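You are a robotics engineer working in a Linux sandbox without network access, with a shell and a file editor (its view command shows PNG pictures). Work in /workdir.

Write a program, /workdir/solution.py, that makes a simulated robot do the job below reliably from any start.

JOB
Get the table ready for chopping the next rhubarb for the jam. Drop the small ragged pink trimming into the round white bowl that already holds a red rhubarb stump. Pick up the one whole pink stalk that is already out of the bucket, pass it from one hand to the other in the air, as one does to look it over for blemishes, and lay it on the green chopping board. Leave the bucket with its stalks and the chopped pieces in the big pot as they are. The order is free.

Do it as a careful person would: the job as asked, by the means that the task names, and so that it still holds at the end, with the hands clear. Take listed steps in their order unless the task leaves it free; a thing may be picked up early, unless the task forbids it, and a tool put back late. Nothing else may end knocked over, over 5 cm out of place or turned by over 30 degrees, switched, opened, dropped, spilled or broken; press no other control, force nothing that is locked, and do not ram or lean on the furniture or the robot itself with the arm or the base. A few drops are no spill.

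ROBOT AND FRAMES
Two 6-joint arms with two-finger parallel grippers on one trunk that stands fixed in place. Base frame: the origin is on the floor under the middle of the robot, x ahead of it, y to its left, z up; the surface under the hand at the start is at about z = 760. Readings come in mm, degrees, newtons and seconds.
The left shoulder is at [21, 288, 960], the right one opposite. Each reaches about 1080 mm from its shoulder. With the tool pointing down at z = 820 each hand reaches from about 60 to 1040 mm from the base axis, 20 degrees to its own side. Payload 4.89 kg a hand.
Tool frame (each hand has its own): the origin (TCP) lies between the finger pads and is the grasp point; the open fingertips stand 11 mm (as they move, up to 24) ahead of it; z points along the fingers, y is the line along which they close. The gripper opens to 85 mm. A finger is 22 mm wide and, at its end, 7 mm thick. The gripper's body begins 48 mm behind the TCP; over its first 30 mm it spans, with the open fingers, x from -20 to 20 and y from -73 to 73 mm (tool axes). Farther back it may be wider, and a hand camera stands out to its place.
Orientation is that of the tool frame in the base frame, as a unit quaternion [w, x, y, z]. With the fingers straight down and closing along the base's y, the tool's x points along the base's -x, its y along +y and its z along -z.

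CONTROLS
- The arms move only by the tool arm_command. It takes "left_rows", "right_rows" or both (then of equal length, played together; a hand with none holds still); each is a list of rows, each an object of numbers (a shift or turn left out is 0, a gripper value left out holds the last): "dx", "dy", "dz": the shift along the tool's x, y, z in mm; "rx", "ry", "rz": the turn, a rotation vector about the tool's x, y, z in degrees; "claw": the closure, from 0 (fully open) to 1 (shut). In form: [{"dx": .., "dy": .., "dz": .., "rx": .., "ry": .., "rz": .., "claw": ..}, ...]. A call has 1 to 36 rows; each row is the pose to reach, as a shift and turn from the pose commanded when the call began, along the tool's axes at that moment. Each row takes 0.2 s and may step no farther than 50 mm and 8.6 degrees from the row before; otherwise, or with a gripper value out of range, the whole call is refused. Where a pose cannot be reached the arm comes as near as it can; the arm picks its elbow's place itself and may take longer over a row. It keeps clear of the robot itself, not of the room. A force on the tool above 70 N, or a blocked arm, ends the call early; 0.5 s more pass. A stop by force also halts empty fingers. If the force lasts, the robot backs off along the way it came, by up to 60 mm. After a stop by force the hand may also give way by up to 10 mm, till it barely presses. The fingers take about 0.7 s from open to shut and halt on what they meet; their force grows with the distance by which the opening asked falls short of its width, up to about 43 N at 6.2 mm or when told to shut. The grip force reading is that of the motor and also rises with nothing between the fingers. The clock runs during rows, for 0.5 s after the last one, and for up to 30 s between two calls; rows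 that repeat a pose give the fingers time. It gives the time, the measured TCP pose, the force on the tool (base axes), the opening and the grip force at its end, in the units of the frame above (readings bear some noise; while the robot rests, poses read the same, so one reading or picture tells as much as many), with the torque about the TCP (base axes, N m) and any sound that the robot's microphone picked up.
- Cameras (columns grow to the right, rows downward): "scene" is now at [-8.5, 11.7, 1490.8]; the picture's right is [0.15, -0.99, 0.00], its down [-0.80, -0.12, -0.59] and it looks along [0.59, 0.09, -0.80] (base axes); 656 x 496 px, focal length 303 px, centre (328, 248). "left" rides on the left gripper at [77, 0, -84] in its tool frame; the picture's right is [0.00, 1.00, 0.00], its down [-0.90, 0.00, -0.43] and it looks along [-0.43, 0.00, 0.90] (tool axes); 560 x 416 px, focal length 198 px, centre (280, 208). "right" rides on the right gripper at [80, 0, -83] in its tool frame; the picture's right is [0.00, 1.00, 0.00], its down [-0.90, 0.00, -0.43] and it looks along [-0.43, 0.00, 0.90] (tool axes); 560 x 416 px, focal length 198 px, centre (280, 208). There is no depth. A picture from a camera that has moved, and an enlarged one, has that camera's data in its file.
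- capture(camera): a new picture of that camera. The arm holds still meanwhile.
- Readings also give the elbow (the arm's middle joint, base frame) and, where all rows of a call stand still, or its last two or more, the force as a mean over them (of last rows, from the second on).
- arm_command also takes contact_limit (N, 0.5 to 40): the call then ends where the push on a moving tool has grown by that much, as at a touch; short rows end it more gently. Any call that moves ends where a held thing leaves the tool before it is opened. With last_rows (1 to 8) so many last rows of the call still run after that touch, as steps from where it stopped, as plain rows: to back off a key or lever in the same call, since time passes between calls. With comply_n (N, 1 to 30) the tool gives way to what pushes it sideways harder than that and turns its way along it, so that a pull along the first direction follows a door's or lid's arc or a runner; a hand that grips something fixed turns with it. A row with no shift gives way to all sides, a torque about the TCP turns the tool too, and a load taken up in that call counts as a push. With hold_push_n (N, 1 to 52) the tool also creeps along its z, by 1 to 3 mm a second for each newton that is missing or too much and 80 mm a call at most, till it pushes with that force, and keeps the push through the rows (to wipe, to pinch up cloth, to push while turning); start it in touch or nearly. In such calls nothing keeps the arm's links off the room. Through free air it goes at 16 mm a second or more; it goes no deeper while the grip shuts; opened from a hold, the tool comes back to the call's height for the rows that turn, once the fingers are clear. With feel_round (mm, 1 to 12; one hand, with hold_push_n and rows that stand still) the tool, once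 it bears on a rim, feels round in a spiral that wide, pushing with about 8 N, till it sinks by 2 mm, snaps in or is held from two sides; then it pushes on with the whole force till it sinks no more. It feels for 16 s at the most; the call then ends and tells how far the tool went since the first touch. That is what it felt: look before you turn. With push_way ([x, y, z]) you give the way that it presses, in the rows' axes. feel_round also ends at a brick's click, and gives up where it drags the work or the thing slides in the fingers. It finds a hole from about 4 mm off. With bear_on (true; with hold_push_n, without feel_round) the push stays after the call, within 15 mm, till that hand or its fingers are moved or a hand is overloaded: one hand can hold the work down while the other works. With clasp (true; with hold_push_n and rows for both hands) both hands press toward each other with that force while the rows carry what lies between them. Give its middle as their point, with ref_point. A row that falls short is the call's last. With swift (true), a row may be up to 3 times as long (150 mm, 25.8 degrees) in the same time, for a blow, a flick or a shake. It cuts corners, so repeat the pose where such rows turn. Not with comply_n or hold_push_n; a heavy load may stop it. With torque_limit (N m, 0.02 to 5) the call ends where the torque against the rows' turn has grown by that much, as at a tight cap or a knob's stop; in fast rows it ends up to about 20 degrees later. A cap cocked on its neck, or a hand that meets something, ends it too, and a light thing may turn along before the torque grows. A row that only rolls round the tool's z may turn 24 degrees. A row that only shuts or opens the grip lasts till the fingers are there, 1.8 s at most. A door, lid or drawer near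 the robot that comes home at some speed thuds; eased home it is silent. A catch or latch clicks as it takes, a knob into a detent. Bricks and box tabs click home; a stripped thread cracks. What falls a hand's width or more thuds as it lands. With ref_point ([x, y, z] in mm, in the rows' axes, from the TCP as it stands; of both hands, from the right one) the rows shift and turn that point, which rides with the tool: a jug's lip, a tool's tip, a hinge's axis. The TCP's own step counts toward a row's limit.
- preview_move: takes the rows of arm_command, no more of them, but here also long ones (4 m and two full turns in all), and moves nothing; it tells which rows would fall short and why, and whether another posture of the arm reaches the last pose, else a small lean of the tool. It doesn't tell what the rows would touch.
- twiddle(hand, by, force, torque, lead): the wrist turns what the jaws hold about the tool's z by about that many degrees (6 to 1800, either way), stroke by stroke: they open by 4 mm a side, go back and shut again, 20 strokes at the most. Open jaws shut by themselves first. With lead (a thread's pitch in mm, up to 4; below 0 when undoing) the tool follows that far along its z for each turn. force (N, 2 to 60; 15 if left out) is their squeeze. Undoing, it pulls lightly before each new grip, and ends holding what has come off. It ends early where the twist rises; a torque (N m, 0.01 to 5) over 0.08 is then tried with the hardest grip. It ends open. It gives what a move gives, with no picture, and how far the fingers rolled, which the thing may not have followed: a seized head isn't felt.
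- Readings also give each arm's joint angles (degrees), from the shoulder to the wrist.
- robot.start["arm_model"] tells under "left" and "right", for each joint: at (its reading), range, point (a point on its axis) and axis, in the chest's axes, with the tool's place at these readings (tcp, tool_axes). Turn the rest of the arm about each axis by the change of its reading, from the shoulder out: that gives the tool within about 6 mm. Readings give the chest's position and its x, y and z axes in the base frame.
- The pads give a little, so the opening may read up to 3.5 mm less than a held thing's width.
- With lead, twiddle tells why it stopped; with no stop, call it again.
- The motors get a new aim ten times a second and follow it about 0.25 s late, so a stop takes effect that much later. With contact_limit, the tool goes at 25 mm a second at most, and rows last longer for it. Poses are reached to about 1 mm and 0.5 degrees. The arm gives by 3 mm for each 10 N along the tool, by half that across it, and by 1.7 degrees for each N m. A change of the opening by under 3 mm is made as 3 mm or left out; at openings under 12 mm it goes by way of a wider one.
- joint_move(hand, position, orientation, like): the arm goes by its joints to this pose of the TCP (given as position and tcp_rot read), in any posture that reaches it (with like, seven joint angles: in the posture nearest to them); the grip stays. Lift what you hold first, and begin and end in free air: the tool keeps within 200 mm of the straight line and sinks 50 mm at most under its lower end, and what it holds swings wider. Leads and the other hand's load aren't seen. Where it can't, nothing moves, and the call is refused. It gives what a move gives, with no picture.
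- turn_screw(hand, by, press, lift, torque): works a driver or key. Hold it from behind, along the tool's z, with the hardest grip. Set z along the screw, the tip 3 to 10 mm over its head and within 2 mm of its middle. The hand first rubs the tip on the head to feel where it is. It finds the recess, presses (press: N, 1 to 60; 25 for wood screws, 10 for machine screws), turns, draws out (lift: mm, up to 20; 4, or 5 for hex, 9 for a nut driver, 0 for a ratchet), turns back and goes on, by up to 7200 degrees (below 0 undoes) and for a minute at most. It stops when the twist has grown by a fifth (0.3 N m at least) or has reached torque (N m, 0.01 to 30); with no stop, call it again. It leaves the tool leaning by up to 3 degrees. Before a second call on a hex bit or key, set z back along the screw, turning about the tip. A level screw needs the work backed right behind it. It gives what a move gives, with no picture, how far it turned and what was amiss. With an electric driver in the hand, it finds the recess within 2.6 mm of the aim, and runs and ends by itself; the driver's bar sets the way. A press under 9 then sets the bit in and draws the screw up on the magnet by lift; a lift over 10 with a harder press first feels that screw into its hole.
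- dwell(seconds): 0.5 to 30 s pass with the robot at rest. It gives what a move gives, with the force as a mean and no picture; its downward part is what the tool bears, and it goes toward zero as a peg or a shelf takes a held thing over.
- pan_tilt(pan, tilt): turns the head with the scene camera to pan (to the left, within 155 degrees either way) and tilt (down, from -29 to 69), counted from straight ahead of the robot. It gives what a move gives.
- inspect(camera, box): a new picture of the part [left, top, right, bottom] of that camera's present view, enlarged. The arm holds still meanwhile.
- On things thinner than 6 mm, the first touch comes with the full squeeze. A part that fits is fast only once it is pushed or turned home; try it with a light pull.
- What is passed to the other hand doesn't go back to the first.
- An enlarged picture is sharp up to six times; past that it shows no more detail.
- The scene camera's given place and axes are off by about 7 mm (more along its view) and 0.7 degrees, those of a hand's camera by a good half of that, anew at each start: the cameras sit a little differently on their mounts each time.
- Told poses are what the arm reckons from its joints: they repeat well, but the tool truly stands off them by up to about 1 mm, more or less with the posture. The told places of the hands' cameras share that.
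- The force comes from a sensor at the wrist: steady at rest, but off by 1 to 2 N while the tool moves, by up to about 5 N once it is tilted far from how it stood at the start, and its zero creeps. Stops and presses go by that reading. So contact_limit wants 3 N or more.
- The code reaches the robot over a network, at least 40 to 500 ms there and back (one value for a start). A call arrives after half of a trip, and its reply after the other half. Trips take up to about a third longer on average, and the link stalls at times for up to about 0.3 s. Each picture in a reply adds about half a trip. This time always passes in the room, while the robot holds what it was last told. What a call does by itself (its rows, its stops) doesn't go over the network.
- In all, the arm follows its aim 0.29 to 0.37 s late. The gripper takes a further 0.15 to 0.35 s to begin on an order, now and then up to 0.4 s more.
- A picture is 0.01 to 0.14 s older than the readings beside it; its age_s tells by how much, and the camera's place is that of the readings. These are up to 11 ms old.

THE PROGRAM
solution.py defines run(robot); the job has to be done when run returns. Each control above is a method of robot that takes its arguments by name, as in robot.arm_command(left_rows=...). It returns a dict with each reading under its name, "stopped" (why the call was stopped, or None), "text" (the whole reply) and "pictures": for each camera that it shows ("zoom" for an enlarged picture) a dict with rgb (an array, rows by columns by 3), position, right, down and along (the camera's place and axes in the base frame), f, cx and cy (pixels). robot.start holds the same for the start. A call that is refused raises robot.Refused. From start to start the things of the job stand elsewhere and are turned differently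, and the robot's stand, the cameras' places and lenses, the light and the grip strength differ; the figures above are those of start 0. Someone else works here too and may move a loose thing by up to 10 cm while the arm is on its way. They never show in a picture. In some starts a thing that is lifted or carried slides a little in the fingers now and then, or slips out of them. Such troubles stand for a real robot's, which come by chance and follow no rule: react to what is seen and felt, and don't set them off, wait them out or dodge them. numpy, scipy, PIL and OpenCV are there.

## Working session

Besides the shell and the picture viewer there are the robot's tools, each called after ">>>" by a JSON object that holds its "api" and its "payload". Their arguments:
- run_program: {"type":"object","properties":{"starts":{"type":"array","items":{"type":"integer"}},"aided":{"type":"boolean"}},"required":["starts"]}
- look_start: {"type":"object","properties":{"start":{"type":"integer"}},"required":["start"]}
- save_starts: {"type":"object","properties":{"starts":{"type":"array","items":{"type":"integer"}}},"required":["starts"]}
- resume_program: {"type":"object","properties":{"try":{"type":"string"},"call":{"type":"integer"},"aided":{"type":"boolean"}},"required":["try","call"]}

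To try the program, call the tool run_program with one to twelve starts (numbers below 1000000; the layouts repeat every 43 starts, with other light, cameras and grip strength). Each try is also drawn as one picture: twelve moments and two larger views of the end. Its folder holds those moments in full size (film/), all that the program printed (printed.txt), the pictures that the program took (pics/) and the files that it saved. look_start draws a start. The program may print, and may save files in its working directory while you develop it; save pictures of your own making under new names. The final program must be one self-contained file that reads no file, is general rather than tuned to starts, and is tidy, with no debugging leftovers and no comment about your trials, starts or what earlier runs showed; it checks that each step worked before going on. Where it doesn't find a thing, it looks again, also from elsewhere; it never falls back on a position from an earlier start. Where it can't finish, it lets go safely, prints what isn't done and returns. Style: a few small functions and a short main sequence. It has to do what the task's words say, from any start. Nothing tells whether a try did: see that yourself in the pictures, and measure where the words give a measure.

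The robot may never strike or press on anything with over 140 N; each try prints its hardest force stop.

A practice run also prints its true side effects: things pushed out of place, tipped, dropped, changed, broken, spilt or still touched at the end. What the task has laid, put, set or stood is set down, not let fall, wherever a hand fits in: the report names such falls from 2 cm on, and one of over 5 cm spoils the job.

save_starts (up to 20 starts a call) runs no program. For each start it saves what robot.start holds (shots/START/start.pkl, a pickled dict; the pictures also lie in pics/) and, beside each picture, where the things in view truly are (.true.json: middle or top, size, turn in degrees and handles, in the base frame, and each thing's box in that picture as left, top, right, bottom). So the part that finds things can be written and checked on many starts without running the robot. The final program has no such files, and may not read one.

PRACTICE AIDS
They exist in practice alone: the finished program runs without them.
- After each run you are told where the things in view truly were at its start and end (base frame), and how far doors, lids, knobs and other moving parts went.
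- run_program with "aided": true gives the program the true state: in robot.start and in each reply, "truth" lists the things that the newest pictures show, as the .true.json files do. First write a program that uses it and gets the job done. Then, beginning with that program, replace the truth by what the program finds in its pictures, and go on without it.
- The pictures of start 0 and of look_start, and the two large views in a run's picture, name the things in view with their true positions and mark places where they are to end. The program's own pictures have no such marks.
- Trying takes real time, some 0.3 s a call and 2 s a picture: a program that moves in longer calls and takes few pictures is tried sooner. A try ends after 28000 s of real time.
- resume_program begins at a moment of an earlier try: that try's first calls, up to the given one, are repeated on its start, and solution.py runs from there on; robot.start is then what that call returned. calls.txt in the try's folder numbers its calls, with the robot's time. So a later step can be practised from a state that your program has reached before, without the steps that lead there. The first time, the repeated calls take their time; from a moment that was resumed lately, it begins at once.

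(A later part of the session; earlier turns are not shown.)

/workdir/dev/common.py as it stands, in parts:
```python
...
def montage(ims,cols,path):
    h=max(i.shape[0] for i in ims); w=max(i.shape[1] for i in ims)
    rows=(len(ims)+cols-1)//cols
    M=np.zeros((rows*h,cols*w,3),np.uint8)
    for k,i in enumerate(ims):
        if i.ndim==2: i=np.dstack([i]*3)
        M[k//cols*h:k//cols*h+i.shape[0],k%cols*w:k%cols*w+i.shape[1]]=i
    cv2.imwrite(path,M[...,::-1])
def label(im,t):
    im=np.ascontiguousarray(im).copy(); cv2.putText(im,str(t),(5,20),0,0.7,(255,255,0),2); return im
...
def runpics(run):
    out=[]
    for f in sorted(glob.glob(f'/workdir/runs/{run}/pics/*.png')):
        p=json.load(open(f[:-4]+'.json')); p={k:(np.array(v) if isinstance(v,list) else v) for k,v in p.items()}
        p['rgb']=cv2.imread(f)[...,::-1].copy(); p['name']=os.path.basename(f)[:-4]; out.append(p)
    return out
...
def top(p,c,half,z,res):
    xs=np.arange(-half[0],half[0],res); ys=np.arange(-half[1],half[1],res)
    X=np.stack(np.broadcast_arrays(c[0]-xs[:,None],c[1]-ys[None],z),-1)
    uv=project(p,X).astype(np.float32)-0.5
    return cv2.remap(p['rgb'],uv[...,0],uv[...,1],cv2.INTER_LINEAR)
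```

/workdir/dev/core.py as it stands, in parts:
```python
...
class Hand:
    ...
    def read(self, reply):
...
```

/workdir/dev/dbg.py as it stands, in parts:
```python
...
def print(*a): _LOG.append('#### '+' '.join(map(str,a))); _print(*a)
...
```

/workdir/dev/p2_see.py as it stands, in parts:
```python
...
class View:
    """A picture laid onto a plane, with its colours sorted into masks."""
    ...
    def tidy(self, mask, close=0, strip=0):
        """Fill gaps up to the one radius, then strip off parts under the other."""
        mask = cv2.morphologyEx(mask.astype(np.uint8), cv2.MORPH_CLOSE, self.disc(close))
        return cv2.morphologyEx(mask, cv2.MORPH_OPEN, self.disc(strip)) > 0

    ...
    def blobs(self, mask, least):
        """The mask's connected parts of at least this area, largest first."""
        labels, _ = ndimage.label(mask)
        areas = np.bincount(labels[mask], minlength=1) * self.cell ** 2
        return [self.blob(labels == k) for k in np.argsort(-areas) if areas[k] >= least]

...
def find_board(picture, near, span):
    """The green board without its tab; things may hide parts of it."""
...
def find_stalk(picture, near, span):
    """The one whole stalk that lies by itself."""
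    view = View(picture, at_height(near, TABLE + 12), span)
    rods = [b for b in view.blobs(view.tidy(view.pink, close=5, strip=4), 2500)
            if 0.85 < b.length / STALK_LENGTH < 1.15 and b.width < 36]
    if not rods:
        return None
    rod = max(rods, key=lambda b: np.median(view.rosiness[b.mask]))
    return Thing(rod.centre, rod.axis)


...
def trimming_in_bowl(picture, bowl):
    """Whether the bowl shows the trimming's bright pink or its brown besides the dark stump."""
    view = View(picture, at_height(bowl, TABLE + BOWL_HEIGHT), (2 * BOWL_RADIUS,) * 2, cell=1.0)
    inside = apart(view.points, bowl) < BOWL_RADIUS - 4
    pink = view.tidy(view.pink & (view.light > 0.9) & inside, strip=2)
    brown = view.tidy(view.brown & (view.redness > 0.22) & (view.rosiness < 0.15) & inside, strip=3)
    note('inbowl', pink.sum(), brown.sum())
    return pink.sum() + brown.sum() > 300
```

```bash
cd /workdir; cat dev/p3_move.py dev/p4_job.py; cat dev/dbg.py
```

```text
# ---------------------------------------------------------------- moving

def attitude(yaw, lean=0.0, toward=None):
    """Fingers down, the camera behind as the hand faces yaw, the wrist leaning ahead or toward a bearing."""
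    return np.r_[yaw, lean * heading(yaw if toward is None else toward)[:2]]


def turned(pose, yaw):
    """The attitude turned about the upright to this yaw."""
    return attitude(yaw, np.linalg.norm(pose[1:]), bearing(pose[1:]) + yaw - pose[0])


def swing(a, b):
    """The turn between two attitudes."""
    return abs(a[0] - b[0]) + np.linalg.norm(a[1:] - b[1:])


def rotation(pose):
    """The tool's orientation for an attitude."""
    lean = Rotation.from_rotvec([-pose[2], pose[1], 0], degrees=True)
    return lean * Rotation.from_euler("ZY", [pose[0], 180], degrees=True)


def backed_off(plan, distance):
    """The TCP's place this far before the planned one, along the fingers."""
    return plan.position - distance * rotation(plan.pose).apply(UP)


def tips_ahead(gap):
    """How far the fingertips stand ahead of the TCP."""
    return np.sqrt(57.5 ** 2 - (gap / 2 - 5.5) ** 2) - 33


def touching(point, surface, pose, gap):
    """The plan that sets the fingertips on a level surface, about this point."""
    fingers = rotation(pose).apply(UP)
    tips = at_height(point, surface + 11 * np.linalg.norm(fingers[:2]))
    return Plan(tips - tips_ahead(gap) * fingers, pose, gap)


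class Hand:
    def __init__(self, robot, side):
        self.robot, self.side = robot, side
        self.sign = 1 if side == "left" else -1
        self.base = np.add(robot.start["chest position"], robot.start["arm_model"][side]["point"][0])
        self.attitude = np.zeros(3)
        self.holding = None
        self.read(robot.start)

    def read(self, reply):
        self.position = np.array(reply[self.side + "_position"], float)
        self.rotation = Rotation.from_quat(np.roll(reply[self.side + "_tcp_rot"], -1))
        self.gap = reply[self.side + "_finger_gap"]
        wrist = -self.rotation.apply(UP)
        lean = np.degrees(np.arccos(min(wrist[2], 1.0))) * level(wrist)[:2]
        yaw = (rotation(np.r_[0, lean]).inv() * self.rotation).as_rotvec(degrees=True)[2]
        self.attitude = np.r_[self.attitude[0] - (self.attitude[0] + yaw + 180) % 360 + 180, lean]

    def command(self, rows, **options):
        """Send rows and tell whether they were stopped; a load that is lost is trouble."""
        reply = self.robot.arm_command(**{self.side + "_rows": rows}, **options)
        self.read(reply)
        if self.holding and (self.gap < EMPTY_GAP or "left the tool" in str(reply["stopped"])):
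            lost, self.holding = self.holding, None
            raise Trouble(f"the {lost} slipped out of the {self.side} hand")
        return bool(reply["stopped"])

    def rows(self, position, pose, shares):
        inverse, rows = self.rotation.inv(), []
        for share in shares:
            shift = inverse.apply(share * (position - self.position))
            turn = inverse * rotation(self.attitude + share * (pose - self.attitude))
            values = np.r_[shift, turn.as_rotvec(degrees=True)].tolist()
            rows.append(dict(zip(("dx", "dy", "dz", "rx", "ry", "rz"), values)))
        return rows

    def move(self, position, pose=None, gap=None):
        """A straight move through free air that starts and ends softly."""
        pose = self.attitude if pose is None else pose
        step = 18 if self.holding else 30
        count = 2 + int(max(np.linalg.norm(position - self.position) / step, swing(pose, self.attitude) / 5))
        if count > 35:
            self.move((self.position + position) / 2, (self.attitude + pose) / 2, gap)
            return self.move(position, pose)
        t = np.minimum(np.arange(1, count + 2) / count, 1)
        rows = self.rows(position, pose, t * t * (3 - 2 * t))
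        if gap is not None:
            rows[0]["claw"] = 1 - gap / FULL_GAP
        if self.command(rows) or np.linalg.norm(position - self.position) > 25:
            raise Trouble(f"the {self.side} hand could not finish a move")

    def feel(self, position, force=4.0):
        """Creep toward a position; tells whether something was touched first."""
        count = min(36, 1 + int(np.linalg.norm(position - self.position) / 4))
        return self.command(self.rows(position, self.attitude, np.arange(1, count + 1) / count), contact_limit=force)

    def land(self, position, force=4.0, slack=14):
        """Feel down to the surface on which the TCP would stand at this position."""
        self.feel(position - 6 * UP, force)
        if self.position[2] > position[2] + slack:
            raise Trouble(f"something is in the way under the {self.side} hand")

    def drag(self, shift):
        """Slide along the table, pressing lightly on what is under the fingertips."""
        rows = self.rows(self.position + shift, self.attitude, np.linspace(0, 1, 16))
        self.command(rows, hold_push_n=6, push_way=self.rotation.inv().apply(-UP).tolist())

    def grip(self, name, thinnest, widest):
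        self.command([{"claw": 1.0}])
        if not thinnest < self.gap < widest:
            self.release()
            raise Trouble(f"the {self.side} hand did not get hold of the {name}")
        self.holding = name

    def release(self):
        self.holding = None
        self.command([{"claw": max(0.0, 1 - max(48, self.gap + 15) / FULL_GAP)}])

    def look(self):
        return self.robot.capture(camera=self.side)["pictures"][self.side]

    def body(self, position, pose, gap):
        """Balls (x, y, z, radius) that cover the hand, camera and wrist; the arm's stretch and the wrist's roll."""
        turn = rotation(pose)
        fingers = turn.apply(UP)
        outer = position - WRIST_BACK * fingers
        offset = np.degrees(np.arcsin(min(1.0, WRIST_ASIDE / apart(outer, self.base))))
        azimuth = bearing(outer - self.base) + self.sign * offset
        link = np.cross(fingers, heading(azimuth + 90))
        inner = outer - WRIST_LINK * link / np.linalg.norm(link)
        forearm = inner + self.sign * WRIST_ASIDE * heading(azimuth + 90)
        stretch = np.hypot((inner - self.base) @ heading(azimuth), inner[2] - self.base[2])
        finger = [(gap / 2 + 2, 12, 9), (gap / 2 + 10, -10, 13), (gap / 2 + 20, -30, 13),
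                  (44 + gap / 6, -55, 14), (44 + gap / 6, -78, 14)]
        hand = np.array([(0, side * y, z, r) for y, z, r in finger for side in (-1, 1)]
                        + [(0, 0, z, 42) for z in (-105, -150, -195)] + [(55, 0, -115, 15), (85, 0, -95, 24)])
        wrist = [np.r_[joint, 62] for joint in (outer, inner, (inner + forearm) / 2, forearm)]
        return np.vstack([np.c_[position + turn.apply(hand[:, :3]), hand[:, 3]], wrist]), stretch, pose[0] - azimuth


def room_to_bowl(balls, bowl):
    rounding = np.clip((balls[:, 2] + balls[:, 3] - TABLE + 10) / (BOWL_HEIGHT + 10), 0, 1) ** 0.35
    aside = np.maximum(apart(balls, bowl) - BOWL_RADIUS * rounding, 0)
    return (np.hypot(aside, np.maximum(balls[:, 2] - bowl[2], 0)) - balls[:, 3]).min()


def room_to_pot(balls, pot):
    handle = POT_HANDLE * (balls[:, 2] + balls[:, 3] > pot[2] - 50)
    aside = np.maximum(apart(balls, pot) - POT_RADIUS - handle, 0)
    return (np.hypot(aside, np.maximum(balls[:, 2] - pot[2], 0)) - balls[:, 3]).min()


def strain(hand, plan, bowl, pot, bucket):
    """How awkward a plan and its approach are: near things, near the bucket's stalks, or near the arm's limits."""
    balls, stretch, roll = hand.body(*plan)
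    way = np.vstack([balls - np.r_[rotation(plan.pose).apply(d * UP), 0] for d in (0, 35, 70, 105)])
    room = min(room_to_pot(way, pot), np.inf if bowl is None else room_to_bowl(way, bowl))
    too_near = np.maximum(STALKS_REACH - apart(balls[-5:-2], bucket), 0)
    return (0.1 * max(0.0, 18 - room) ** 2 + 0.002 * (too_near ** 2).sum()
            + 0.1 * max(0.0, stretch - EASY_STRETCH) ** 2 + 0.5 * max(0.0, abs(roll) - EASY_ROLL) ** 2)


# ---------------------------------------------------------------- the workplace

class Kitchen:
    """Both hands, the head camera, and what has been seen to stand in the way."""

    def __init__(self, robot):
        self.robot = robot
        self.left, self.right = Hand(robot, "left"), Hand(robot, "right")
        self.head_error = np.zeros(3)
        self.bowl = self.pot = self.bucket = None
        self.stalk_passed = False

    def glance(self, finder, box=None):
        """Look over the table, or closer at a part of the view, with the head."""
        if box is None:
            picture = self.robot.capture(camera="scene")["pictures"]["scene"]
        else:
            picture = self.robot.inspect(camera="scene", box=box)["pictures"]["zoom"]
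        return finder(dict(picture, position=picture["position"] + self.head_error), [600, 0], (950, 1600))

    def search(self, finder, name):
        """Look with the head, then closer with the head, then from above with the left hand if both are free."""
        found = None
        for box in (None, [180, 110, 476, 334], [40, 150, 336, 374], [320, 110, 616, 334]):
            if found is None:
                found = self.glance(finder, box)
        if found is None and not self.left.holding and not self.right.holding:
            for x, y in ((450, 420), (480, 220), (520, 20), (700, -30)):
                if found is None:
                    self.left.move(np.array([x, y, OVER_POT + 50]), attitude(-90), gap=FULL_GAP)
                    found = finder(self.left.look(), [x, y - 100], (900, 900))
            self.park(self.left)
        if found is None:
            raise Trouble(f"the {name} is not to be seen")
        return found

    def correct_head(self, from_head, from_hand):
        """A hand's camera close by is truer than the head's; a large difference means that the thing moved."""
        shift = at_height(from_hand - from_head, 0)
        if np.linalg.norm(self.head_error + shift) < 32:
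            self.head_error, self.bowl, self.pot = self.head_error + shift, self.bowl + shift, self.pot + shift

    def best(self, hand, options, avoid_bowl=True):
        """Of (cost, plan) pairs, the plan whose cost and strain are least."""
        bowl = self.bowl if avoid_bowl else None
        return min(options, key=lambda o: o[0] + strain(hand, o[1], bowl, self.pot, self.bucket))[1]

    def park(self, hand):
        """Go up and out of the head's view, keeping away from the bucket."""
        if hand.position[2] < OVER_BOARD:
            hand.move(hand.position - hand.rotation.apply((OVER_BOARD + 10 - hand.position[2]) * UP))
        if hand.position[2] < OVER_POT - 10:
            inward = level(hand.base - hand.position) if hand is self.left else np.zeros(3)
            hand.move(at_height(hand.position + 50 * inward, OVER_POT))
        if hand is self.left:
            hand.move(np.array([400, 480, OVER_POT + 210]), attitude(-45), gap=FULL_GAP)
        elif hand.position[1] > -200 or hand.position[2] < OVER_STALKS - 20:
            hand.move(at_height(np.minimum(hand.position[:2], [600, 100]), OVER_STALKS), gap=FULL_GAP)
            hand.move(np.array([250, -250, OVER_STALKS]), attitude(30))

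    def let_go(self):
        """Set down whatever is held and park both hands."""
        for hand in sorted((self.left, self.right), key=lambda h: bool(h.holding)):
            if hand.holding:
                hand.feel(at_height(hand.position, TABLE + 15), force=6)
                hand.release()
            self.park(hand)


def clear_the_view(kitchen):
    """Draw the right hand away from among the bucket's stalks and park both hands."""
    right = kitchen.right
    kitchen.park(kitchen.left)
    kitchen.robot.pan_tilt(pan=0, tilt=55)
    seen = [kitchen.glance(find_bucket), find_bucket(right.look(), right.position - [0, 200, 0], (700, 600))]
    seen = sorted((b for b in seen if b is not None), key=lambda b: apart(b, right.position))
    away = level(right.position - seen[0]) if seen else heading(90)
    right.feel(right.position + 50 * level(away * [2, 1, 0]), force=5)
    right.move(right.position + 130 * level(away * [0.5, 1, 0]) + 70 * UP)
    kitchen.park(right)


def survey(kitchen):
    """Find what the hands have to keep clear of."""
    kitchen.bucket = kitchen.search(find_bucket, "bucket")
    kitchen.pot = kitchen.search(find_pot, "pot")
    kitchen.bowl = kitchen.search(find_bowl, "bowl")


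# ---------------------------------------------------------------- the trimming

def plan_trimming(kitchen, trimming):
    """A grip across the pink end or, where the open fingers have no room, shut fingertips on its back."""
    hand, options = kitchen.left, []
    for half_turns, skew, lean in product(range(-2, 3), (0, -12, 12), range(-10, 30, 5)):
        pose = attitude(bearing(trimming.axis) + 180 * half_turns + skew, lean, bearing(trimming.axis) + skew)
        cost = 0.02 * skew ** 2 + 0.01 * (lean - 3) ** 2 + 0.4 * max(0, -lean)
        options.append((cost, touching(trimming.centre, TABLE, pose, OPEN_GAP)))
    for yaw, lean, toward in product(range(-180, 136, 45), (8, 20, 32), range(0, 360, 45)):
        plan = touching(trimming.centre + 18 * trimming.axis, TABLE + 3, attitude(yaw, lean, toward), 0)
        options.append((14 + 0.005 * lean ** 2, plan))
    return kitchen.best(hand, [(cost + 0.015 * swing(plan.pose, hand.attitude), plan) for cost, plan in options])


def close_in(kitchen, trimming):
    """Come down to the trimming, looking again on the way; returns the plan as last corrected."""
    hand = kitchen.left
    plan = plan_trimming(kitchen, trimming)
    hand.move(at_height(plan.position + 150 * level(hand.base - plan.position), OVER_POT), plan.pose, plan.gap)
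    for look in range(TRIES):
        hand.move(backed_off(plan, 105), plan.pose, plan.gap)
        picture = hand.look()
        seen, bowl = find_trimming(picture, trimming.centre, (320, 320)), find_bowl(picture, kitchen.bowl, (420, 420))
        if seen is None:
            raise Trouble("the trimming is no longer where it was seen")
        if look == 0:
            kitchen.correct_head(trimming.centre, seen.centre)
        kitchen.bowl = kitchen.bowl if bowl is None else bowl
        trimming, plan = seen, plan_trimming(kitchen, seen)
        if swing(plan.pose, hand.attitude) < 25 and np.linalg.norm(backed_off(plan, 105) - hand.position) < 35:
            break
        hand.move(at_height(hand.position + 80 * level(hand.base - hand.position), OVER_POT))
        hand.move(hand.position, plan.pose, plan.gap)
    hand.move(backed_off(plan, 45), plan.pose, plan.gap)
    seen = find_trimming(hand.look(), trimming.centre, (240, 240))
    if seen is None and not plan.gap:
        return plan
    if seen is None or not alike(seen, trimming, 15, 20):
        raise Trouble("the trimming is no longer where it was seen")
    return plan._replace(position=plan.position + seen.centre - trimming.centre)


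def way_out(kitchen, point):
    """The direction from a point toward the robot and away from the things near it."""
    things = ((kitchen.bowl, BOWL_RADIUS), (kitchen.pot, POT_RADIUS + POT_HANDLE), (kitchen.bucket, 2 * BUCKET_RADIUS))
    pushes = [level(point - middle) / max(apart(point, middle) - radius, 25) ** 2 for middle, radius in things]
    return level(sum(pushes) + level(-point) / 100 ** 2)


def pick_trimming(kitchen, trimming):
    """Take up the trimming, first drawing it into the open if need be; returns its middle in the tool frame."""
    hand = kitchen.left
    for _ in range(TRIES):
        plan = close_in(kitchen, trimming)
        hand.feel(backed_off(plan, 14))
        hand.land(plan.position)
        if plan.gap:
            break
        hand.drag(60 * way_out(kitchen, trimming.centre))
        kitchen.park(hand)
        trimming = kitchen.search(find_trimming, "trimming")
    else:
        raise Trouble("there is no room to take the trimming")
    hand.move(hand.position + (tips_ahead(30) - tips_ahead(OPEN_GAP) - 1) * UP)
    hand.grip("trimming", 2.5, 45)
    middle = hand.rotation.inv().apply(11 * trimming.axis) + 18 * UP
    hand.move(hand.position - hand.rotation.apply(90 * UP))
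    hand.move(at_height(hand.position, OVER_BOWL))
    return middle


def plan_drop(kitchen, middle):
    """The plan that brings this point of the left tool just under the bowl's rim."""
    hand, options = kitchen.left, []
    for turn, lean, side in product(range(-135, 136, 45), range(0, 45, 5), (0, -25, -50)):
        pose = attitude(hand.attitude[0] + turn, lean, bearing(hand.base - kitchen.bowl) + side)
        position = kitchen.bowl - 14 * UP - rotation(pose).apply(middle)
        stretch = hand.body(at_height(position, OVER_BOWL), pose, 0)[1]
        cost = 0.03 * abs(turn) + 0.006 * lean ** 2 + 0.1 * max(0.0, stretch - EASY_STRETCH) ** 2
        options.append((cost, Plan(position, pose, 48)))
    return kitchen.best(hand, options, avoid_bowl=False)


def reach_over_bowl(kitchen, middle):
    """Hold the left hand over the bowl, as a second look confirms; returns the plan for the drop."""
    hand = kitchen.left
    for _ in range(TRIES):
        plan, aim = plan_drop(kitchen, middle), kitchen.bowl
        hand.move(at_height(plan.position, OVER_BOWL), plan.pose)
        seen = find_bowl(hand.look(), aim, (450, 450))
        if seen is None:
            hand.move(at_height(hand.position + 80 * level(hand.base - aim), OVER_POT))
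            hand.move(np.array([420, 200, OVER_POT]))
            seen = kitchen.search(find_bowl, "bowl")
            hand.move(at_height(seen + 120 * level(hand.base - seen), OVER_POT))
            hand.move(at_height(plan.position, OVER_BOWL))
        kitchen.bowl = seen
        if apart(seen, aim) < 25:
            return plan._replace(position=plan.position + seen - aim)
    raise Trouble("the hand does not get over the bowl")


def drop_trimming(kitchen, middle):
    hand = kitchen.left
    for _ in range(TRIES):
        plan = reach_over_bowl(kitchen, middle)
        hand.move(at_height(plan.position, OVER_BOWL - 15))
        hand.feel(plan.position, force=3)
        arrived = hand.position[2] < plan.position[2] + 30
        if arrived:
            hand.release()
        hand.move(at_height(hand.position, OVER_BOWL))
        if arrived:
            return
    raise Trouble("the hand does not get into the bowl")


def look_into_bowl(kitchen):
    """A picture from over the bowl; the left hand is parked afterwards."""
    hand = kitchen.left
    if apart(hand.position, kitchen.bowl) > BOWL_RADIUS:
        hand.move(at_height(kitchen.bowl + 160 * level(hand.base - kitchen.bowl), OVER_POT + 30))
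        reach_over_bowl(kitchen, np.zeros(3))
    picture = hand.look()
    kitchen.park(hand)
    return picture


def trimming_step(kitchen):
    survey(kitchen)
    trimming = kitchen.glance(find_trimming)
    if trimming is None:
        picture = look_into_bowl(kitchen)
        if trimming_in_bowl(picture, kitchen.bowl):
            return
        trimming = find_trimming(picture, kitchen.bowl, (500, 500)) or kitchen.search(find_trimming, "trimming")
    drop_trimming(kitchen, pick_trimming(kitchen, trimming))
    if not trimming_in_bowl(look_into_bowl(kitchen), kitchen.bowl):
        raise Trouble("the trimming is not in the bowl")


# ---------------------------------------------------------------- the stalk

def plan_stalk_grip(kitchen, hand, stalk):
    """Take the stalk a little off its middle, toward the hand's own side, with the camera outward."""
    outward = stalk.axis * (hand.sign if stalk.axis[1] > 0 else -hand.sign)
    point = stalk.centre + GRIP_OFFSET[hand.side] * outward
    return kitchen.best(hand, [(-lean, touching(point, TABLE, attitude(bearing(-outward), lean), OPEN_GAP))
                               for lean in range(GRIP_LEAN[hand.side], -35, -5)])


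def pick_stalk(kitchen, hand):
    stalk = kitchen.search(find_stalk, "stalk")
    plan = plan_stalk_grip(kitchen, hand, stalk)
    if hand is kitchen.right:
        hand.move(np.array([330, 100, OVER_STALKS]), plan.pose)
    hand.move(at_height(plan.position + 40 * level(hand.base - plan.position), OVER_POT), plan.pose)
    for _ in range(TRIES):
        hand.move(at_height(plan.position, OVER_BOWL), plan.pose + attitude(plan.pose[0], -GRIP_LEAN[hand.side]) * [0, 1, 1])
        last, stalk = stalk, find_stalk(hand.look(), stalk.centre, (640, 640))
        if stalk is None:
            raise Trouble("the stalk is no longer where it was seen")
        plan = plan_stalk_grip(kitchen, hand, stalk)
        if alike(stalk, last, 20, 6):
            break
    hand.move(plan.position + 35 * UP, plan.pose, plan.gap)
    hand.land(plan.position, slack=13)
    hand.move(hand.position + (tips_ahead(20) - tips_ahead(OPEN_GAP) + 1) * UP)
    hand.grip("stalk", 8, 32)
    hand.move(at_height(hand.position, OVER_BOARD))


def hand_over(kitchen, board):
    """The left hand looks the stalk over and takes it; returns how far from its middle."""
    left, right = kitchen.left, kitchen.right
    y = np.clip(right.position[1], board.centre[1] + 260, 220)
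    right.move(np.array([board.centre[0] + 10, y, OVER_BOARD]), turned(right.attitude, 90))
    outward = heading(right.attitude[0])
    left.move(right.position + [120, 165, 125], attitude(-90), gap=OPEN_GAP)
    stalk = find_held_stalk(left.look(), right.position, outward)
    if stalk is None:
        raise Trouble("the stalk in the right hand is not to be seen")
    offset = max(GRIP_OFFSET["left"], (right.position - stalk.centre) @ stalk.axis + 95)
    if offset > 95:
        raise Trouble("the right hand holds the stalk too far along")
    pitch = np.degrees(np.arcsin(stalk.axis[2]))
    yaw, lean = bearing(-outward), np.clip(GRIP_LEAN["left"] + pitch, -35, -10)
    plan = Plan(stalk.centre + offset * stalk.axis, attitude(yaw, lean), OPEN_GAP)
    left.move(backed_off(plan, 100), plan.pose)
    left.move(backed_off(plan, 45))
    if left.feel(backed_off(plan, 12)):
        raise Trouble("the left hand bumped the stalk")
    left.grip("stalk", 8, 32)
    right.release()
    right.move(right.position - right.rotation.apply(70 * UP))
    left.move(left.position, attitude(yaw, lean - pitch))
    kitchen.stalk_passed = True
    kitchen.park(right)
    return offset


def plan_laying(kitchen, board, offset):
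    """Lay the stalk along the diagonal that keeps it and the hand farthest from the bucket."""
    slant = np.degrees(np.arctan2(BOARD_WIDTH - 20, BOARD_LENGTH - 12))
    outward = max((heading(bearing(board.axis) + a) for a in (slant, -slant, 180 + slant, 180 - slant)),
                  key=lambda d: apart(board.centre + offset * d, kitchen.bucket)
                  + 2 * apart(board.centre + np.outer([-1, 1], d) * STALK_LENGTH / 2, kitchen.bucket).min())
    pose = turned(kitchen.left.attitude, (bearing(-outward) + 225) % 360 - 225)
    return touching(board.centre + offset * outward, board.centre[2], pose, 20)


def lay_stalk(kitchen, offset):
    hand = kitchen.left
    board = kitchen.search(find_board, "board")
    for _ in range(TRIES):
        plan = plan_laying(kitchen, board, offset)
        hand.move(plan.position + 50 * UP, plan.pose)
        last, board = board, kitchen.glance(find_board)
        if board is None or alike(board, last, 15, 8):
            break
    hand.move(plan.position + 30 * UP)
    hand.land(plan.position, force=6, slack=20)
    hand.release()


def stalk_on_board(kitchen):
    stalk, board = kitchen.search(find_stalk, "stalk"), kitchen.search(find_board, "board")
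    ends = stalk.centre - board.centre + np.outer([-1, 1], stalk.axis) * STALK_LENGTH / 2
    across = np.cross(UP, board.axis)
    return abs(ends @ board.axis).max() < BOARD_LENGTH / 2 + 35 and abs(ends @ across).max() < BOARD_WIDTH / 2 + 35


def stalk_step(kitchen):
    survey(kitchen)
    if kitchen.stalk_passed:
        pick_stalk(kitchen, kitchen.left)
        offset = GRIP_OFFSET["left"]
    else:
        board = kitchen.search(find_board, "board")
        pick_stalk(kitchen, kitchen.right)
        offset = hand_over(kitchen, board)
    lay_stalk(kitchen, offset)
    kitchen.park(kitchen.left)
    if not stalk_on_board(kitchen):
        raise Trouble("the stalk does not lie well on the board")


# ---------------------------------------------------------------- the job

def persist(kitchen, step):
    """Run a step until it has worked; tells whether it did."""
    for _ in range(TRIES):
        try:
            step(kitchen)
            return True
        except (Trouble, kitchen.robot.Refused) as trouble:
            print(f"starting over: {trouble}")
        try:
            kitchen.let_go()
        except (Trouble, kitchen.robot.Refused) as trouble:
            print(f"while letting go: {trouble}")
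    return False


def run(robot):
    kitchen = Kitchen(robot)
    ready = persist(kitchen, clear_the_view)
    for step, name in ((trimming_step, "the trimming into the bowl"), (stalk_step, "the stalk onto the board")):
        print(f"{'done' if ready and persist(kitchen, step) else 'not done'}: {name}")


# ======== practice only
import json as _json
_LOG=[]; _run=run; _T={}
def note(*a): _LOG.append('      '+' '.join(str(x) for x in a))
def _f(v): return '['+' '.join('%.0f'%x for x in np.ravel(v))+']'
class _Spy:
    def __init__(s,r): s._r=r; s.start=r.start; s.Refused=r.Refused; s.n=0; s.path=[]
    def __getattr__(s,name):
        def call(**kw):
            r=getattr(s._r,name)(**kw); s.n+=1
            if name=='arm_command':
                h='left' if 'left_rows' in kw else 'right'
                s.path.append((s.n,h,kw[h+'_rows'],{k:r[k] for k in r if k.startswith(h)},r['stopped']))
                extra=[l for l in r['text'].split('\n') if ':' not in l or l.split(':')[0].split('_')[0].split(' ')[0] not in ('clock','left','right','chest','head')]
                _LOG.append(f"{s.n} t{r['clock']} {h} {_f(r[h+'_position'])} q{_f(r[h+'_joint angles'])} gap {r[h+'_finger_gap']} F{_f(r[h+'_ft_force'])} {'feel ' if 'contact_limit' in kw else ''}{' | '.join(extra)[:170]}")
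            elif name in('capture','inspect'):
                T=r.get('truth') or []; T=T['things'] if isinstance(T,dict) else T; o=''
                for t in T:
                    if t['name'] in('rhubarb trimming','scrap bowl','chopping board') or (t['name']=='rhubarb stalk' and t.get('size',[0])[0]==341):
                        v=(tuple(t['centre']),t['yaw'],t['tilt'])
                        if _T.get(t['name'])!=v: _T[t['name']]=v; o+=f" <{t['name'].split()[1]} {_f(v[0])} y{v[1]:.0f} t{v[2]}>"
                _LOG.append(f"{s.n} {name} {kw.get('camera')}{o}")
            return r
        return call
def _wrap(name):
    f=globals()[name]
    def g(*a,**k):
        r=f(*a,**k)
        if isinstance(r,Thing): o=_f(r.centre)+' ax %.0f pitch %.1f'%(bearing(r.axis),np.degrees(np.arcsin(r.axis[2])))
        elif isinstance(r,tuple): o=' '.join(_f(x) for x in r)
        elif isinstance(r,np.ndarray): o=_f(r)
        else: o=str(r)
        _LOG.append(f'      {name} -> {o}'); return r
    globals()[name]=g
for _n in [n for n in list(globals()) if n.startswith(('find_','plan_')) and n!='find_rim']+['stalk_on_board']: _wrap(_n)
_print=print
def print(*a): _LOG.append('#### '+' '.join(map(str,a))); _print(*a)
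def run(robot):
    spy=_Spy(robot)
    try: _run(spy)
    finally:
        open('log.txt','w').write('\n'.join(_LOG)+'\n')
        _json.dump({'start':{k:v for k,v in robot.start.items() if k.startswith(('left','right'))},'path':spy.path},open('path.json','w'))
```

```bash
cd /workdir; ls runs | tail -15; cat dev/common.py; cat dev/brief.py; tail -30 runs/012_start21/log.txt; ls runs/012_start21 runs/012_start21/pics
```

```text
009_start0
010_start0
011_start0
012_start14
012_start21
012_start26
012_start27
012_start3
012_start31
012_start4
012_start48
012_start6
012_start7
012_start8
012_start9
import pickle, json, glob, os, numpy as np, cv2
def load(s): return pickle.load(open(f'/workdir/shots/{s}/start.pkl','rb'))
def truth(s):
    out={}
    for c in ('scene','left','right'):
        for t in json.load(open(f'/workdir/shots/{s}/pics/000_{c}.true.json'))['things']:
            out[(t['name'],tuple(t['centre']))]=t
    return list(out.values())
def starts(): return sorted(int(os.path.basename(p)) for p in glob.glob('/workdir/shots/*') if os.path.exists(p+'/start.pkl'))
def montage(ims,cols,path):
    h=max(i.shape[0] for i in ims); w=max(i.shape[1] for i in ims)
    rows=(len(ims)+cols-1)//cols
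    M=np.zeros((rows*h,cols*w,3),np.uint8)
    for k,i in enumerate(ims):
        if i.ndim==2: i=np.dstack([i]*3)
        M[k//cols*h:k//cols*h+i.shape[0],k%cols*w:k%cols*w+i.shape[1]]=i
    cv2.imwrite(path,M[...,::-1])
def label(im,t):
    im=np.ascontiguousarray(im).copy(); cv2.putText(im,str(t),(5,20),0,0.7,(255,255,0),2); return im
def ray(p,u,v):
    d=np.array(p['along'])+np.array(p['right'])*(u-p['cx'])/p['f']+np.array(p['down'])*(v-p['cy'])/p['f']
    return np.array(p['position']),d/np.linalg.norm(d)
def tri(rays):
    A=sum(np.eye(3)-np.outer(d,d) for o,d in rays); b=sum((np.eye(3)-np.outer(d,d))@o for o,d in rays)
    x=np.linalg.solve(A,b); return x,[round(float(np.linalg.norm(np.cross(x-o,d))),1) for o,d in rays]
def offset(s):
    return np.array([t for t in truth(s) if t['name']=='scrap bowl'][0]['centre'])-[710,-130,794]
def runpics(run):
    out=[]
    for f in sorted(glob.glob(f'/workdir/runs/{run}/pics/*.png')):
        p=json.load(open(f[:-4]+'.json')); p={k:(np.array(v) if isinstance(v,list) else v) for k,v in p.items()}
        p['rgb']=cv2.imread(f)[...,::-1].copy(); p['name']=os.path.basename(f)[:-4]; out.append(p)
    return out
def show(ps,cols,path='/workdir/v/a.png',w=420):
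    montage([label(cv2.resize(p['rgb'],(w,int(w*.75)),interpolation=cv2.INTER_AREA),p['name']) for p in ps],cols,path)
def project(p,X):
    d=np.asarray(X,float)-p['position']; z=d@p['along']
    return np.stack([p['cx']+p['f']*(d@p['right'])/z,p['cy']+p['f']*(d@p['down'])/z],-1)
def top(p,c,half,z,res):
    xs=np.arange(-half[0],half[0],res); ys=np.arange(-half[1],half[1],res)
    X=np.stack(np.broadcast_arrays(c[0]-xs[:,None],c[1]-ys[None],z),-1)
    uv=project(p,X).astype(np.float32)-0.5
    return cv2.remap(p['rgb'],uv[...,0],uv[...,1],cv2.INTER_LINEAR)
import sys,re,glob
for f in sorted(glob.glob(f'/workdir/runs/{sys.argv[1]}_*/log.txt')):
    L=open(f).read().split('\n'); out=[]; last={}
    for i,l in enumerate(L):
        m=re.match(r'(\d+) t[\d.]+ (left|right) \[(.*?)\] q\[(.*?)\] gap ([\d.]+) F\[(.*?)\] ?(.*)',l)
        if m:
            n,h,p,q,g,F,ex=m.groups(); g=float(g)
            if 'force on the tool changed' in ex: out.append(f'T{p.split()[2]}')
            ex=re.sub(r'stopped in row \d+ \(\w+ hand\): the force on the tool changed.*','',ex).replace('feel','').strip(' |')
            if ex: out.append(f'[{n}: {ex[:70]}]')
            if g<40 and abs(g-last.get(h,85))>0.9: out.append(f'{h[0]}g{g}')
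            if max(abs(float(x)) for x in F.split())>3.5: out.append(f'F{F}')
            if abs(float(q.split()[6]))>160: out.append('roll'+q.split()[6])
            last[h]=g
        elif '####' in l and 'done:' not in l[:11]: out.append(l[5:])
        elif 'inbowl' in l: out.append(l.strip())
        elif '-> None' in l: out.append(l.strip().replace(' -> None','?').replace('find_',''))
        elif 'held_stalk' in l: out.append('p'+l.split()[-1])
        if i>8:
            for m in re.finditer(r'<(bowl|board) (.*?)>',l): out.append(f'<{l.split()[0]} {m.group(1)} {m.group(2)}>')
    print(f.split('/')[-2][4:],' '.join(out))
50 t89.7 left [464 288 963] q[-8 -8 0 125 115 78 -98] gap 57.9 F[1 1 0] 
51 t91.2 left [465 276 909] q[-6 -3 0 130 126 78 -96] gap 57.9 F[-0 -0 1] 
52 t93.7 left [464 269 876] q[-5 1 0 132 132 77 -95] gap 57.9 F[-0 0 0] feel 
53 t95.4 left [463 269 876] q[-5 1 0 132 132 78 -95] gap 16.8 F[-3 1 1] 
54 t97.0 right [464 171 870] q[45 37 0 81 118 90 -45] gap 47.7 F[0 -0 1] 
55 t98.7 right [464 171 941] q[45 34 0 76 110 90 -45] gap 47.7 F[0 -0 0] 
56 t100.0 left [464 269 876] q[-7 1 0 133 133 75 -97] gap 17.1 F[-0 0 1] 
57 t101.5 right [464 171 989] q[45 32 0 72 103 90 -45] gap 47.7 F[0 0 -0] 
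58 t105.1 right [464 99 1320] q[40 36 0 14 49 90 -50] gap 85.2 F[0 -0 1] 
59 t109.0 right [250 -250 1319] q[10 -29 0 83 55 90 -20] gap 85.2 F[0 -0 1] 
60 capture scene <stalk [464 206 856] y-89 t3>
      find_board -> [454 -182 768] ax 92 pitch 0.0
      plan_laying -> [488 -126 794] [-121 8 13] [20]
61 t114.9 left [487 -126 844] q[35 35 0 92 128 75 -86] gap 17.1 F[0 1 1] 
62 capture scene <stalk [454 -180 824] y-121 t3>
      find_board -> [454 -182 768] ax 91 pitch 0.0
63 t116.6 left [488 -127 825] q[35 37 0 92 130 75 -86] gap 17.1 F[0 0 1] 
64 t119.0 left [488 -127 800] q[35 39 0 93 133 75 -86] gap 16.8 F[0 0 2] feel stopped in row 9 (left hand): the force on the tool changed by as much as was asked; the commanded pose now lies on the row's line, as far along as the tool got
65 t120.5 left [488 -127 800] q[35 39 0 93 133 75 -86] gap 48.0 F[0 1 2] 
66 t122.2 left [498 -108 877] q[34 32 0 91 124 75 -88] gap 48.0 F[0 0 1] 
67 t124.4 left [466 -69 990] q[32 19 0 92 112 75 -89] gap 48.0 F[0 0 0] 
68 t129.5 left [402 480 1199] q[-32 -22 0 99 77 90 -78] gap 85.2 F[0 0 0] 
69 capture scene <stalk [456 -181 777] y-121 t0>
      find_stalk -> None
70 inspect scene
      find_stalk -> [455 -189 772] ax 59 pitch 0.0
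71 capture scene
      find_board -> [454 -182 768] ax 92 pitch 0.0
      stalk_on_board -> True
#### done: the stalk onto the board
runs/012_start21:
calls.txt
film
film.png
log.txt
path.json
pics
printed.txt
solution.py

runs/012_start21/pics:
000_left.json
000_left.png
000_right.json
000_right.png
000_scene.json
000_scene.png
004_scene.json
004_scene.png
005_right.json
005_right.png
012_scene.json
012_scene.png
013_scene.json
013_scene.png
014_scene.json
014_scene.png
015_scene.json
015_scene.png
019_left.json
019_left.png
021_left.json
021_left.png
032_left.json
032_left.png
038_left.json
038_left.png
043_scene.json
043_scene.png
044_scene.json
044_scene.png
045_scene.json
045_scene.png
046_scene.json
046_scene.png
047_scene.json
047_scene.png
052_right.json
052_right.png
063_left.json
063_left.png
077_scene.json
077_scene.png
080_scene.json
080_scene.png
089_scene.json
089_scene.png
090_zoom.json
090_zoom.png
091_scene.json
091_scene.png
```

```bash
cd /workdir/dev; cat > t.py <<'E'
from common import *
exec(open('p1_head.py').read()+open('p2_see.py').read())
def note(*a): pass
ims=[]
for s in (21,26,31,4,48,6,8,9):
    ps=[p for p in runpics(f'012_start{s}') if p['name'].endswith('scene')]
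    p=ps[-2]
    v=View(p,np.array([420,-150,772.]),(500,500))
    m=v.tidy(v.pink,close=5,strip=4)
    print(s,p['name'],[(b.centre.round(),round(b.length),round(b.width)) for b in v.blobs(m,1000)])
    im=top(p,[420,-150],(250,250),772,2.0)
    ims+= [label(im,s),(m[::-1,::-1]*255).astype(np.uint8)]
montage(ims,4,'/workdir/v/a.png')
E
python t.py
```

```text
21 089_scene [(array([ 411., -253.,  772.]), 157, 12)]
26 102_scene [(array([ 323., -254.,  772.]), 127, 11)]
31 088_scene [(array([ 499., -171.,  772.]), 141, 10)]
4 101_scene []
48 090_scene [(array([ 386., -290.,  772.]), 236, 11)]
6 091_scene []
8 089_scene [(array([ 515., -139.,  772.]), 114, 11)]
9 120_scene [(array([ 412., -240.,  772.]), 117, 11)]
```

View /workdir/v/a.png

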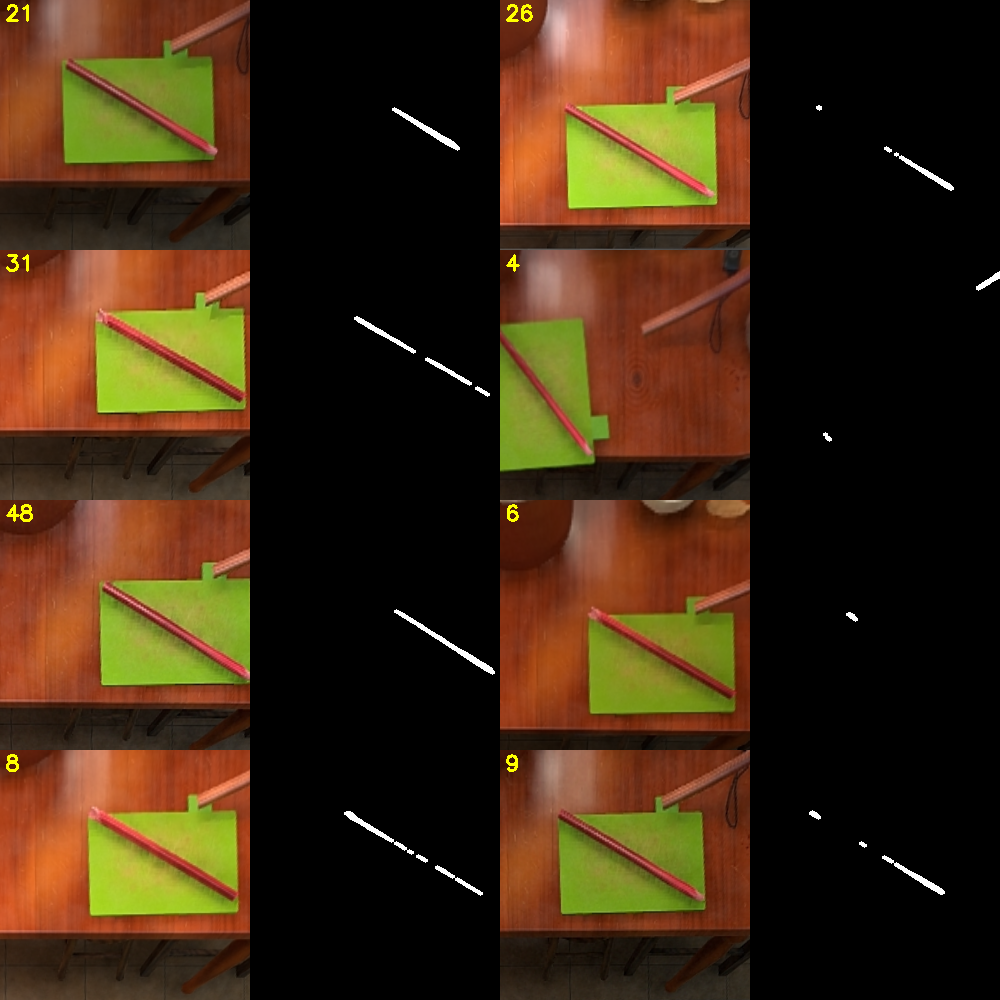

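```bash
cd /workdir/dev; python - <<'E'
s=open('p2_see.py').read()
s=s.replace("""    rods = [b for b in view.blobs(view.tidy(view.pink, close=5, strip=4), 2500)
            if 0.85""","""    red_on_green = view.tidy(view.green, close=22) & (view.redness > 0.3)
    rods = [b for b in view.blobs(view.tidy(view.pink | red_on_green, close=5, strip=4), 2500)
            if 0.85""")
s=s.replace("    note('inbowl', pink.sum(), brown.sum())\n","")
open('p2_see.py','w').write(s)
E
cat > t.py <<'E'
from common import *
exec(open('p1_head.py').read()+open('p2_see.py').read())
ims=[]
import glob
for r in sorted(glob.glob('/workdir/runs/012_*')+glob.glob('/workdir/runs/008_*')):
    r=os.path.basename(r)
    ps=[p for p in runpics(r) if p['name'].endswith('scene')]
    p=ps[-1]
    a=find_stalk(p,[600,0],(950,1600)); b=find_board(p,[600,0],(950,1600))
    v=View(p,np.array([420,-150,772.]),(600,600))
    m=v.tidy(v.pink|(v.tidy(v.green, close=22) & (v.redness > 0.3)),close=5,strip=4)
    print(r,p['name'],a is not None,[(b_.centre.round(),round(b_.length),round(b_.width)) for b_ in v.blobs(m,2000)], None if b is None else b.centre.round())
E
python t.py; cat ev1.py; python ev1.py 2>&1 | tail -40
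```

```text
008_start13 088_scene True [(array([ 398., -127.,  772.]), 332, 19)] [ 400. -124.  768.]
008_start23 087_scene True [(array([ 400., -117.,  772.]), 335, 19)] [ 397. -124.  768.]
008_start25 090_scene True [(array([362., -91., 772.]), 333, 19)] [343. -98. 768.]
008_start26 117_scene True [(array([ 348., -101.,  772.]), 310, 19)] [ 339. -101.  768.]
008_start4 184_scene True [(array([380.,  30., 772.]), 301, 17)] [382.  23. 768.]
008_start8 183_scene True [(array([ 448., -238.,  772.]), 322, 24)] [ 447. -226.  768.]
012_start14 088_scene True [(array([ 347., -176.,  772.]), 324, 20)] [ 345. -170.  768.]
012_start21 091_scene True [(array([ 457., -178.,  772.]), 335, 20)] [ 452. -176.  768.]
012_start26 104_scene True [(array([ 370., -177.,  772.]), 335, 20)] [ 362. -183.  768.]
012_start27 089_scene True [(array([ 413., -190.,  772.]), 329, 21)] [ 412. -185.  768.]
012_start3 105_scene True [(array([ 415., -137.,  772.]), 329, 21)] [ 411. -137.  768.]
012_start31 090_scene True [(array([ 455., -247.,  772.]), 321, 23)] [ 452. -241.  768.]
012_start4 103_scene True [(array([399.,  24., 772.]), 331, 17)] [382.  24. 768.]
012_start48 092_scene True [(array([ 408., -255.,  772.]), 336, 22)] [ 409. -252.  768.]
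012_start6 093_scene True [(array([ 354., -239.,  772.]), 285, 22)] [ 346. -223.  768.]
012_start7 089_scene True [(array([ 417., -152.,  772.]), 330, 21)] [ 410. -150.  768.]
012_start8 091_scene True [(array([ 461., -230.,  772.]), 326, 23)] [ 447. -226.  768.]
012_start9 122_scene True [(array([ 458., -163.,  772.]), 329, 20)] [ 447. -163.  768.]
from common import *
import time
exec(open('p1_head.py').read()+open('p2_see.py').read())
np.set_printoptions(precision=0,suppress=True,linewidth=200)
def ang(a,b): return (a-b+90)%180-90
for s in starts():
    st=load(s); o=offset(s); p=st['pictures']['scene']; T=truth(s)
    g=lambda n:[t for t in T if t['name']==n and t['centre'][2]<800][0]
    A=(p,[600,0],(900,1500)); t0=time.time()
    out=f'{s:2d}'
    e=lambda c,t:'  None  ' if c is None else '%4.0f%4.0f'%tuple((c-t)[:2])
    out+=' bowl'+e(find_bowl(*A),o+[710,-130,0])+' pot'+e(find_pot(*A),o+[663,174,0])+' buck'+e(find_bucket(*A),o+[470,-540,0])
    out+=' buckR'+e(find_bucket(st['pictures']['right'],np.array(st['right_position'])+[0,-200,0],(700,500)),o+[470,-540,0])
    for n,f,dy,sh in (('chopping board',find_board,0,17*1j),('rhubarb stalk',find_stalk,0,0),('rhubarb trimming',find_trimming,90,10)):
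        t=g(n); r=f(*A); c=np.array(t['centre'])+np.real(sh)*heading(t['yaw'])+np.imag(sh)*heading(t['yaw']+90)
        out+=' '+n.split()[1][:5]+('   None     ' if r is None else e(r.centre,c)+'%4.0f'%ang(bearing(r.axis),t['yaw']+dy))
    print(out,'%.1fs'%(time.time()-t0))
 0 bowl -12  -2 pot  -3  -6 buck -35  36 buckR 320-224 board  -6   0  -0 stalk  -1   2  -1 trimm   7   1   5 0.6s
 1 bowl  14  -6 pot  21  -1 buck -37  -4 buckR -27  56 board   7  -6   0 stalk   9   4  -1 trimm  -9  -9   0 0.5s
 2 bowl  -4  -8 pot  -4 -10 buck -24  27 buckR -28  52 board  -5  -7   0 stalk  -5  -9  -1 trimm   7  -5   6 0.6s
 3 bowl  10  -6 pot   4  -6 buck -14  30 buckR -31  38 board   7  -7   1 stalk   4  -6   1 trimm  10   7   6 0.6s
 4 bowl -18   2 pot -23  -6 buck -31  40 buckR  61  59 board -11  -1  -1 stalk -10  -6  -0 trimm -14 -14   0 0.6s
 6 bowl  None   pot -15  -8 buck  None   buckR -32  71 board  -9   5  -0 stalk  -4  -6  -1 trimm -34   2   8 0.4s
 7 bowl  10 -20 pot   4 -24 buck -28 -22 buckR  None   board   6 -19   0 stalk   6 -19   0 trimm   3  -5   5 0.6s
 8 bowl -12   2 pot -10   1 buck 243 -10 buckR -28  52 board -11   2   0 stalk -10   2  -1 trimm -32  -0   0 0.5s
 9 bowl -22  20 pot -22   8 buck -34  63 buckR -30  48 board  -7  16   1 stalk -10   8   0 trimm -14  33   7 0.6s
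10 bowl   8   6 pot   9  -1 buck -15  42 buckR 357-196 board  11   3   1 stalk  12   1   0 trimm  -9   1   0 0.6s
11 bowl  10  -8 pot  10  -8 buck -45 -19 buckR -32  59 board   4  -9   0 stalk   3  -5   0 trimm -13 -13   0 0.5s
12 bowl   6  -4 pot   7  -3 buck -22  39 buckR -30  41 board   2  -2  -0 stalk   2  -3  -0 trimm -15  -9   5 0.5s
13 bowl -16   4 pot -11  -3 buck -21  64 buckR  26  65 board  -9   4  -0 stalk  -8  -0  -1 trimm  -9  18   5 0.5s
14 bowl -16   8 pot -18   2 buck -30  64 buckR  40  42 board -11   8   0 stalk -11   2  -0 trimm -12  -6   4 0.6s
15 bowl   2 -20 pot   1 -20 buck -32   9 buckR -26  51 board  -1 -20   0 stalk  -1 -17  -0 trimm -18 -24   0 0.4s
16 bowl  -6  12 pot  -7   9 buck -24  43 buckR -18  42 board  -4   8   1 stalk  -9   8   1 trimm -24   7   4 0.6s
17 bowl  16   4 pot  10   5 buck  -9  37 buckR -30  60 board  12   1   1 stalk   5   7   0 trimm  13 -11   3 0.6s
18 bowl -18 -10 pot -19 -15 buck -37  26 buckR -28  67 board -13  -9  -0 stalk -12 -14  -1 trimm  -9 -20   3 0.5s
19 bowl   0   8 pot   6   6 buck -21  46 buckR  44  34 board  -1   7   0 stalk   3  11  -1 trimm   7  -3   0 0.7s
20 bowl  12  -4 pot  10  -2 buck -36   7 buckR -23  45 board   5  -4   1 stalk   6  -2   0 trimm -11  -7   0 0.5s
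21 bowl   4   2 pot   8   5 buck -27  -9 buckR  47  37 board  -3   0   0 stalk  -5   6   0 trimm -14  15   4 0.7s
22 bowl  -2  -6 pot  -5  -8 buck -15  41 buckR -31  64 board  -2  -8   1 stalk  -6  -7   0 trimm -20 -10   0 0.5s
23 bowl -14   2 pot -11   0 buck -10  75 buckR -28  33 board -12   2   0 stalk -13   1  -0 trimm -11 -14  -1 0.6s
24 bowl -10  -6 pot -16 -12 buck -25  30 buckR -24  42 board  -5  -8   1 stalk  -9 -12  -0 trimm -21 -21   6 0.6s
25 bowl  -2  12 pot -12   7 buck -22  46 buckR  22  60 board  -2   6   1 stalk  -8   2   1 trimm -19   7   0 0.5s
26 bowl   8  -2 pot   6  -1 buck -18  32 buckR  39  46 board   5  -3   1 stalk   3  -2   0 trimm   9 -16  -1 0.6s
27 bowl  18  -2 pot  16   2 buck -14  21 buckR -49  28 board   7  -5   1 stalk   2   4   0 trimm  14 -16   4 0.5s
28 bowl  -8  -4 pot -15  -5 buck -39  25 buckR -22  44 board  -6  -7   1 stalk -10 -12   1 trimm -28  -9   0 0.5s
29 bowl   4  -4 pot   3  -6 buck -21  30 buckR -32  41 board   2  -5   0 stalk   3  -3  -0 trimm -15 -10  -3 0.6s
30 bowl  18  10 pot  13  12 buck -15  19 buckR -30  35 board   9   4   1 stalk   3  11   0 trimm  19  -3   6 0.5s
31 bowl  -8 -12 pot -13 -14 buck -33  23 buckR -31  52 board  -6 -11   0 stalk  -9 -16  -0 trimm  -9 -26   2 0.5s
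48 bowl   6 -22 pot  13 -17 buck -37  -3 buckR -29  44 board  -4 -20   0 stalk  -3 -11  -1 trimm -18 -16   6 0.5s
```

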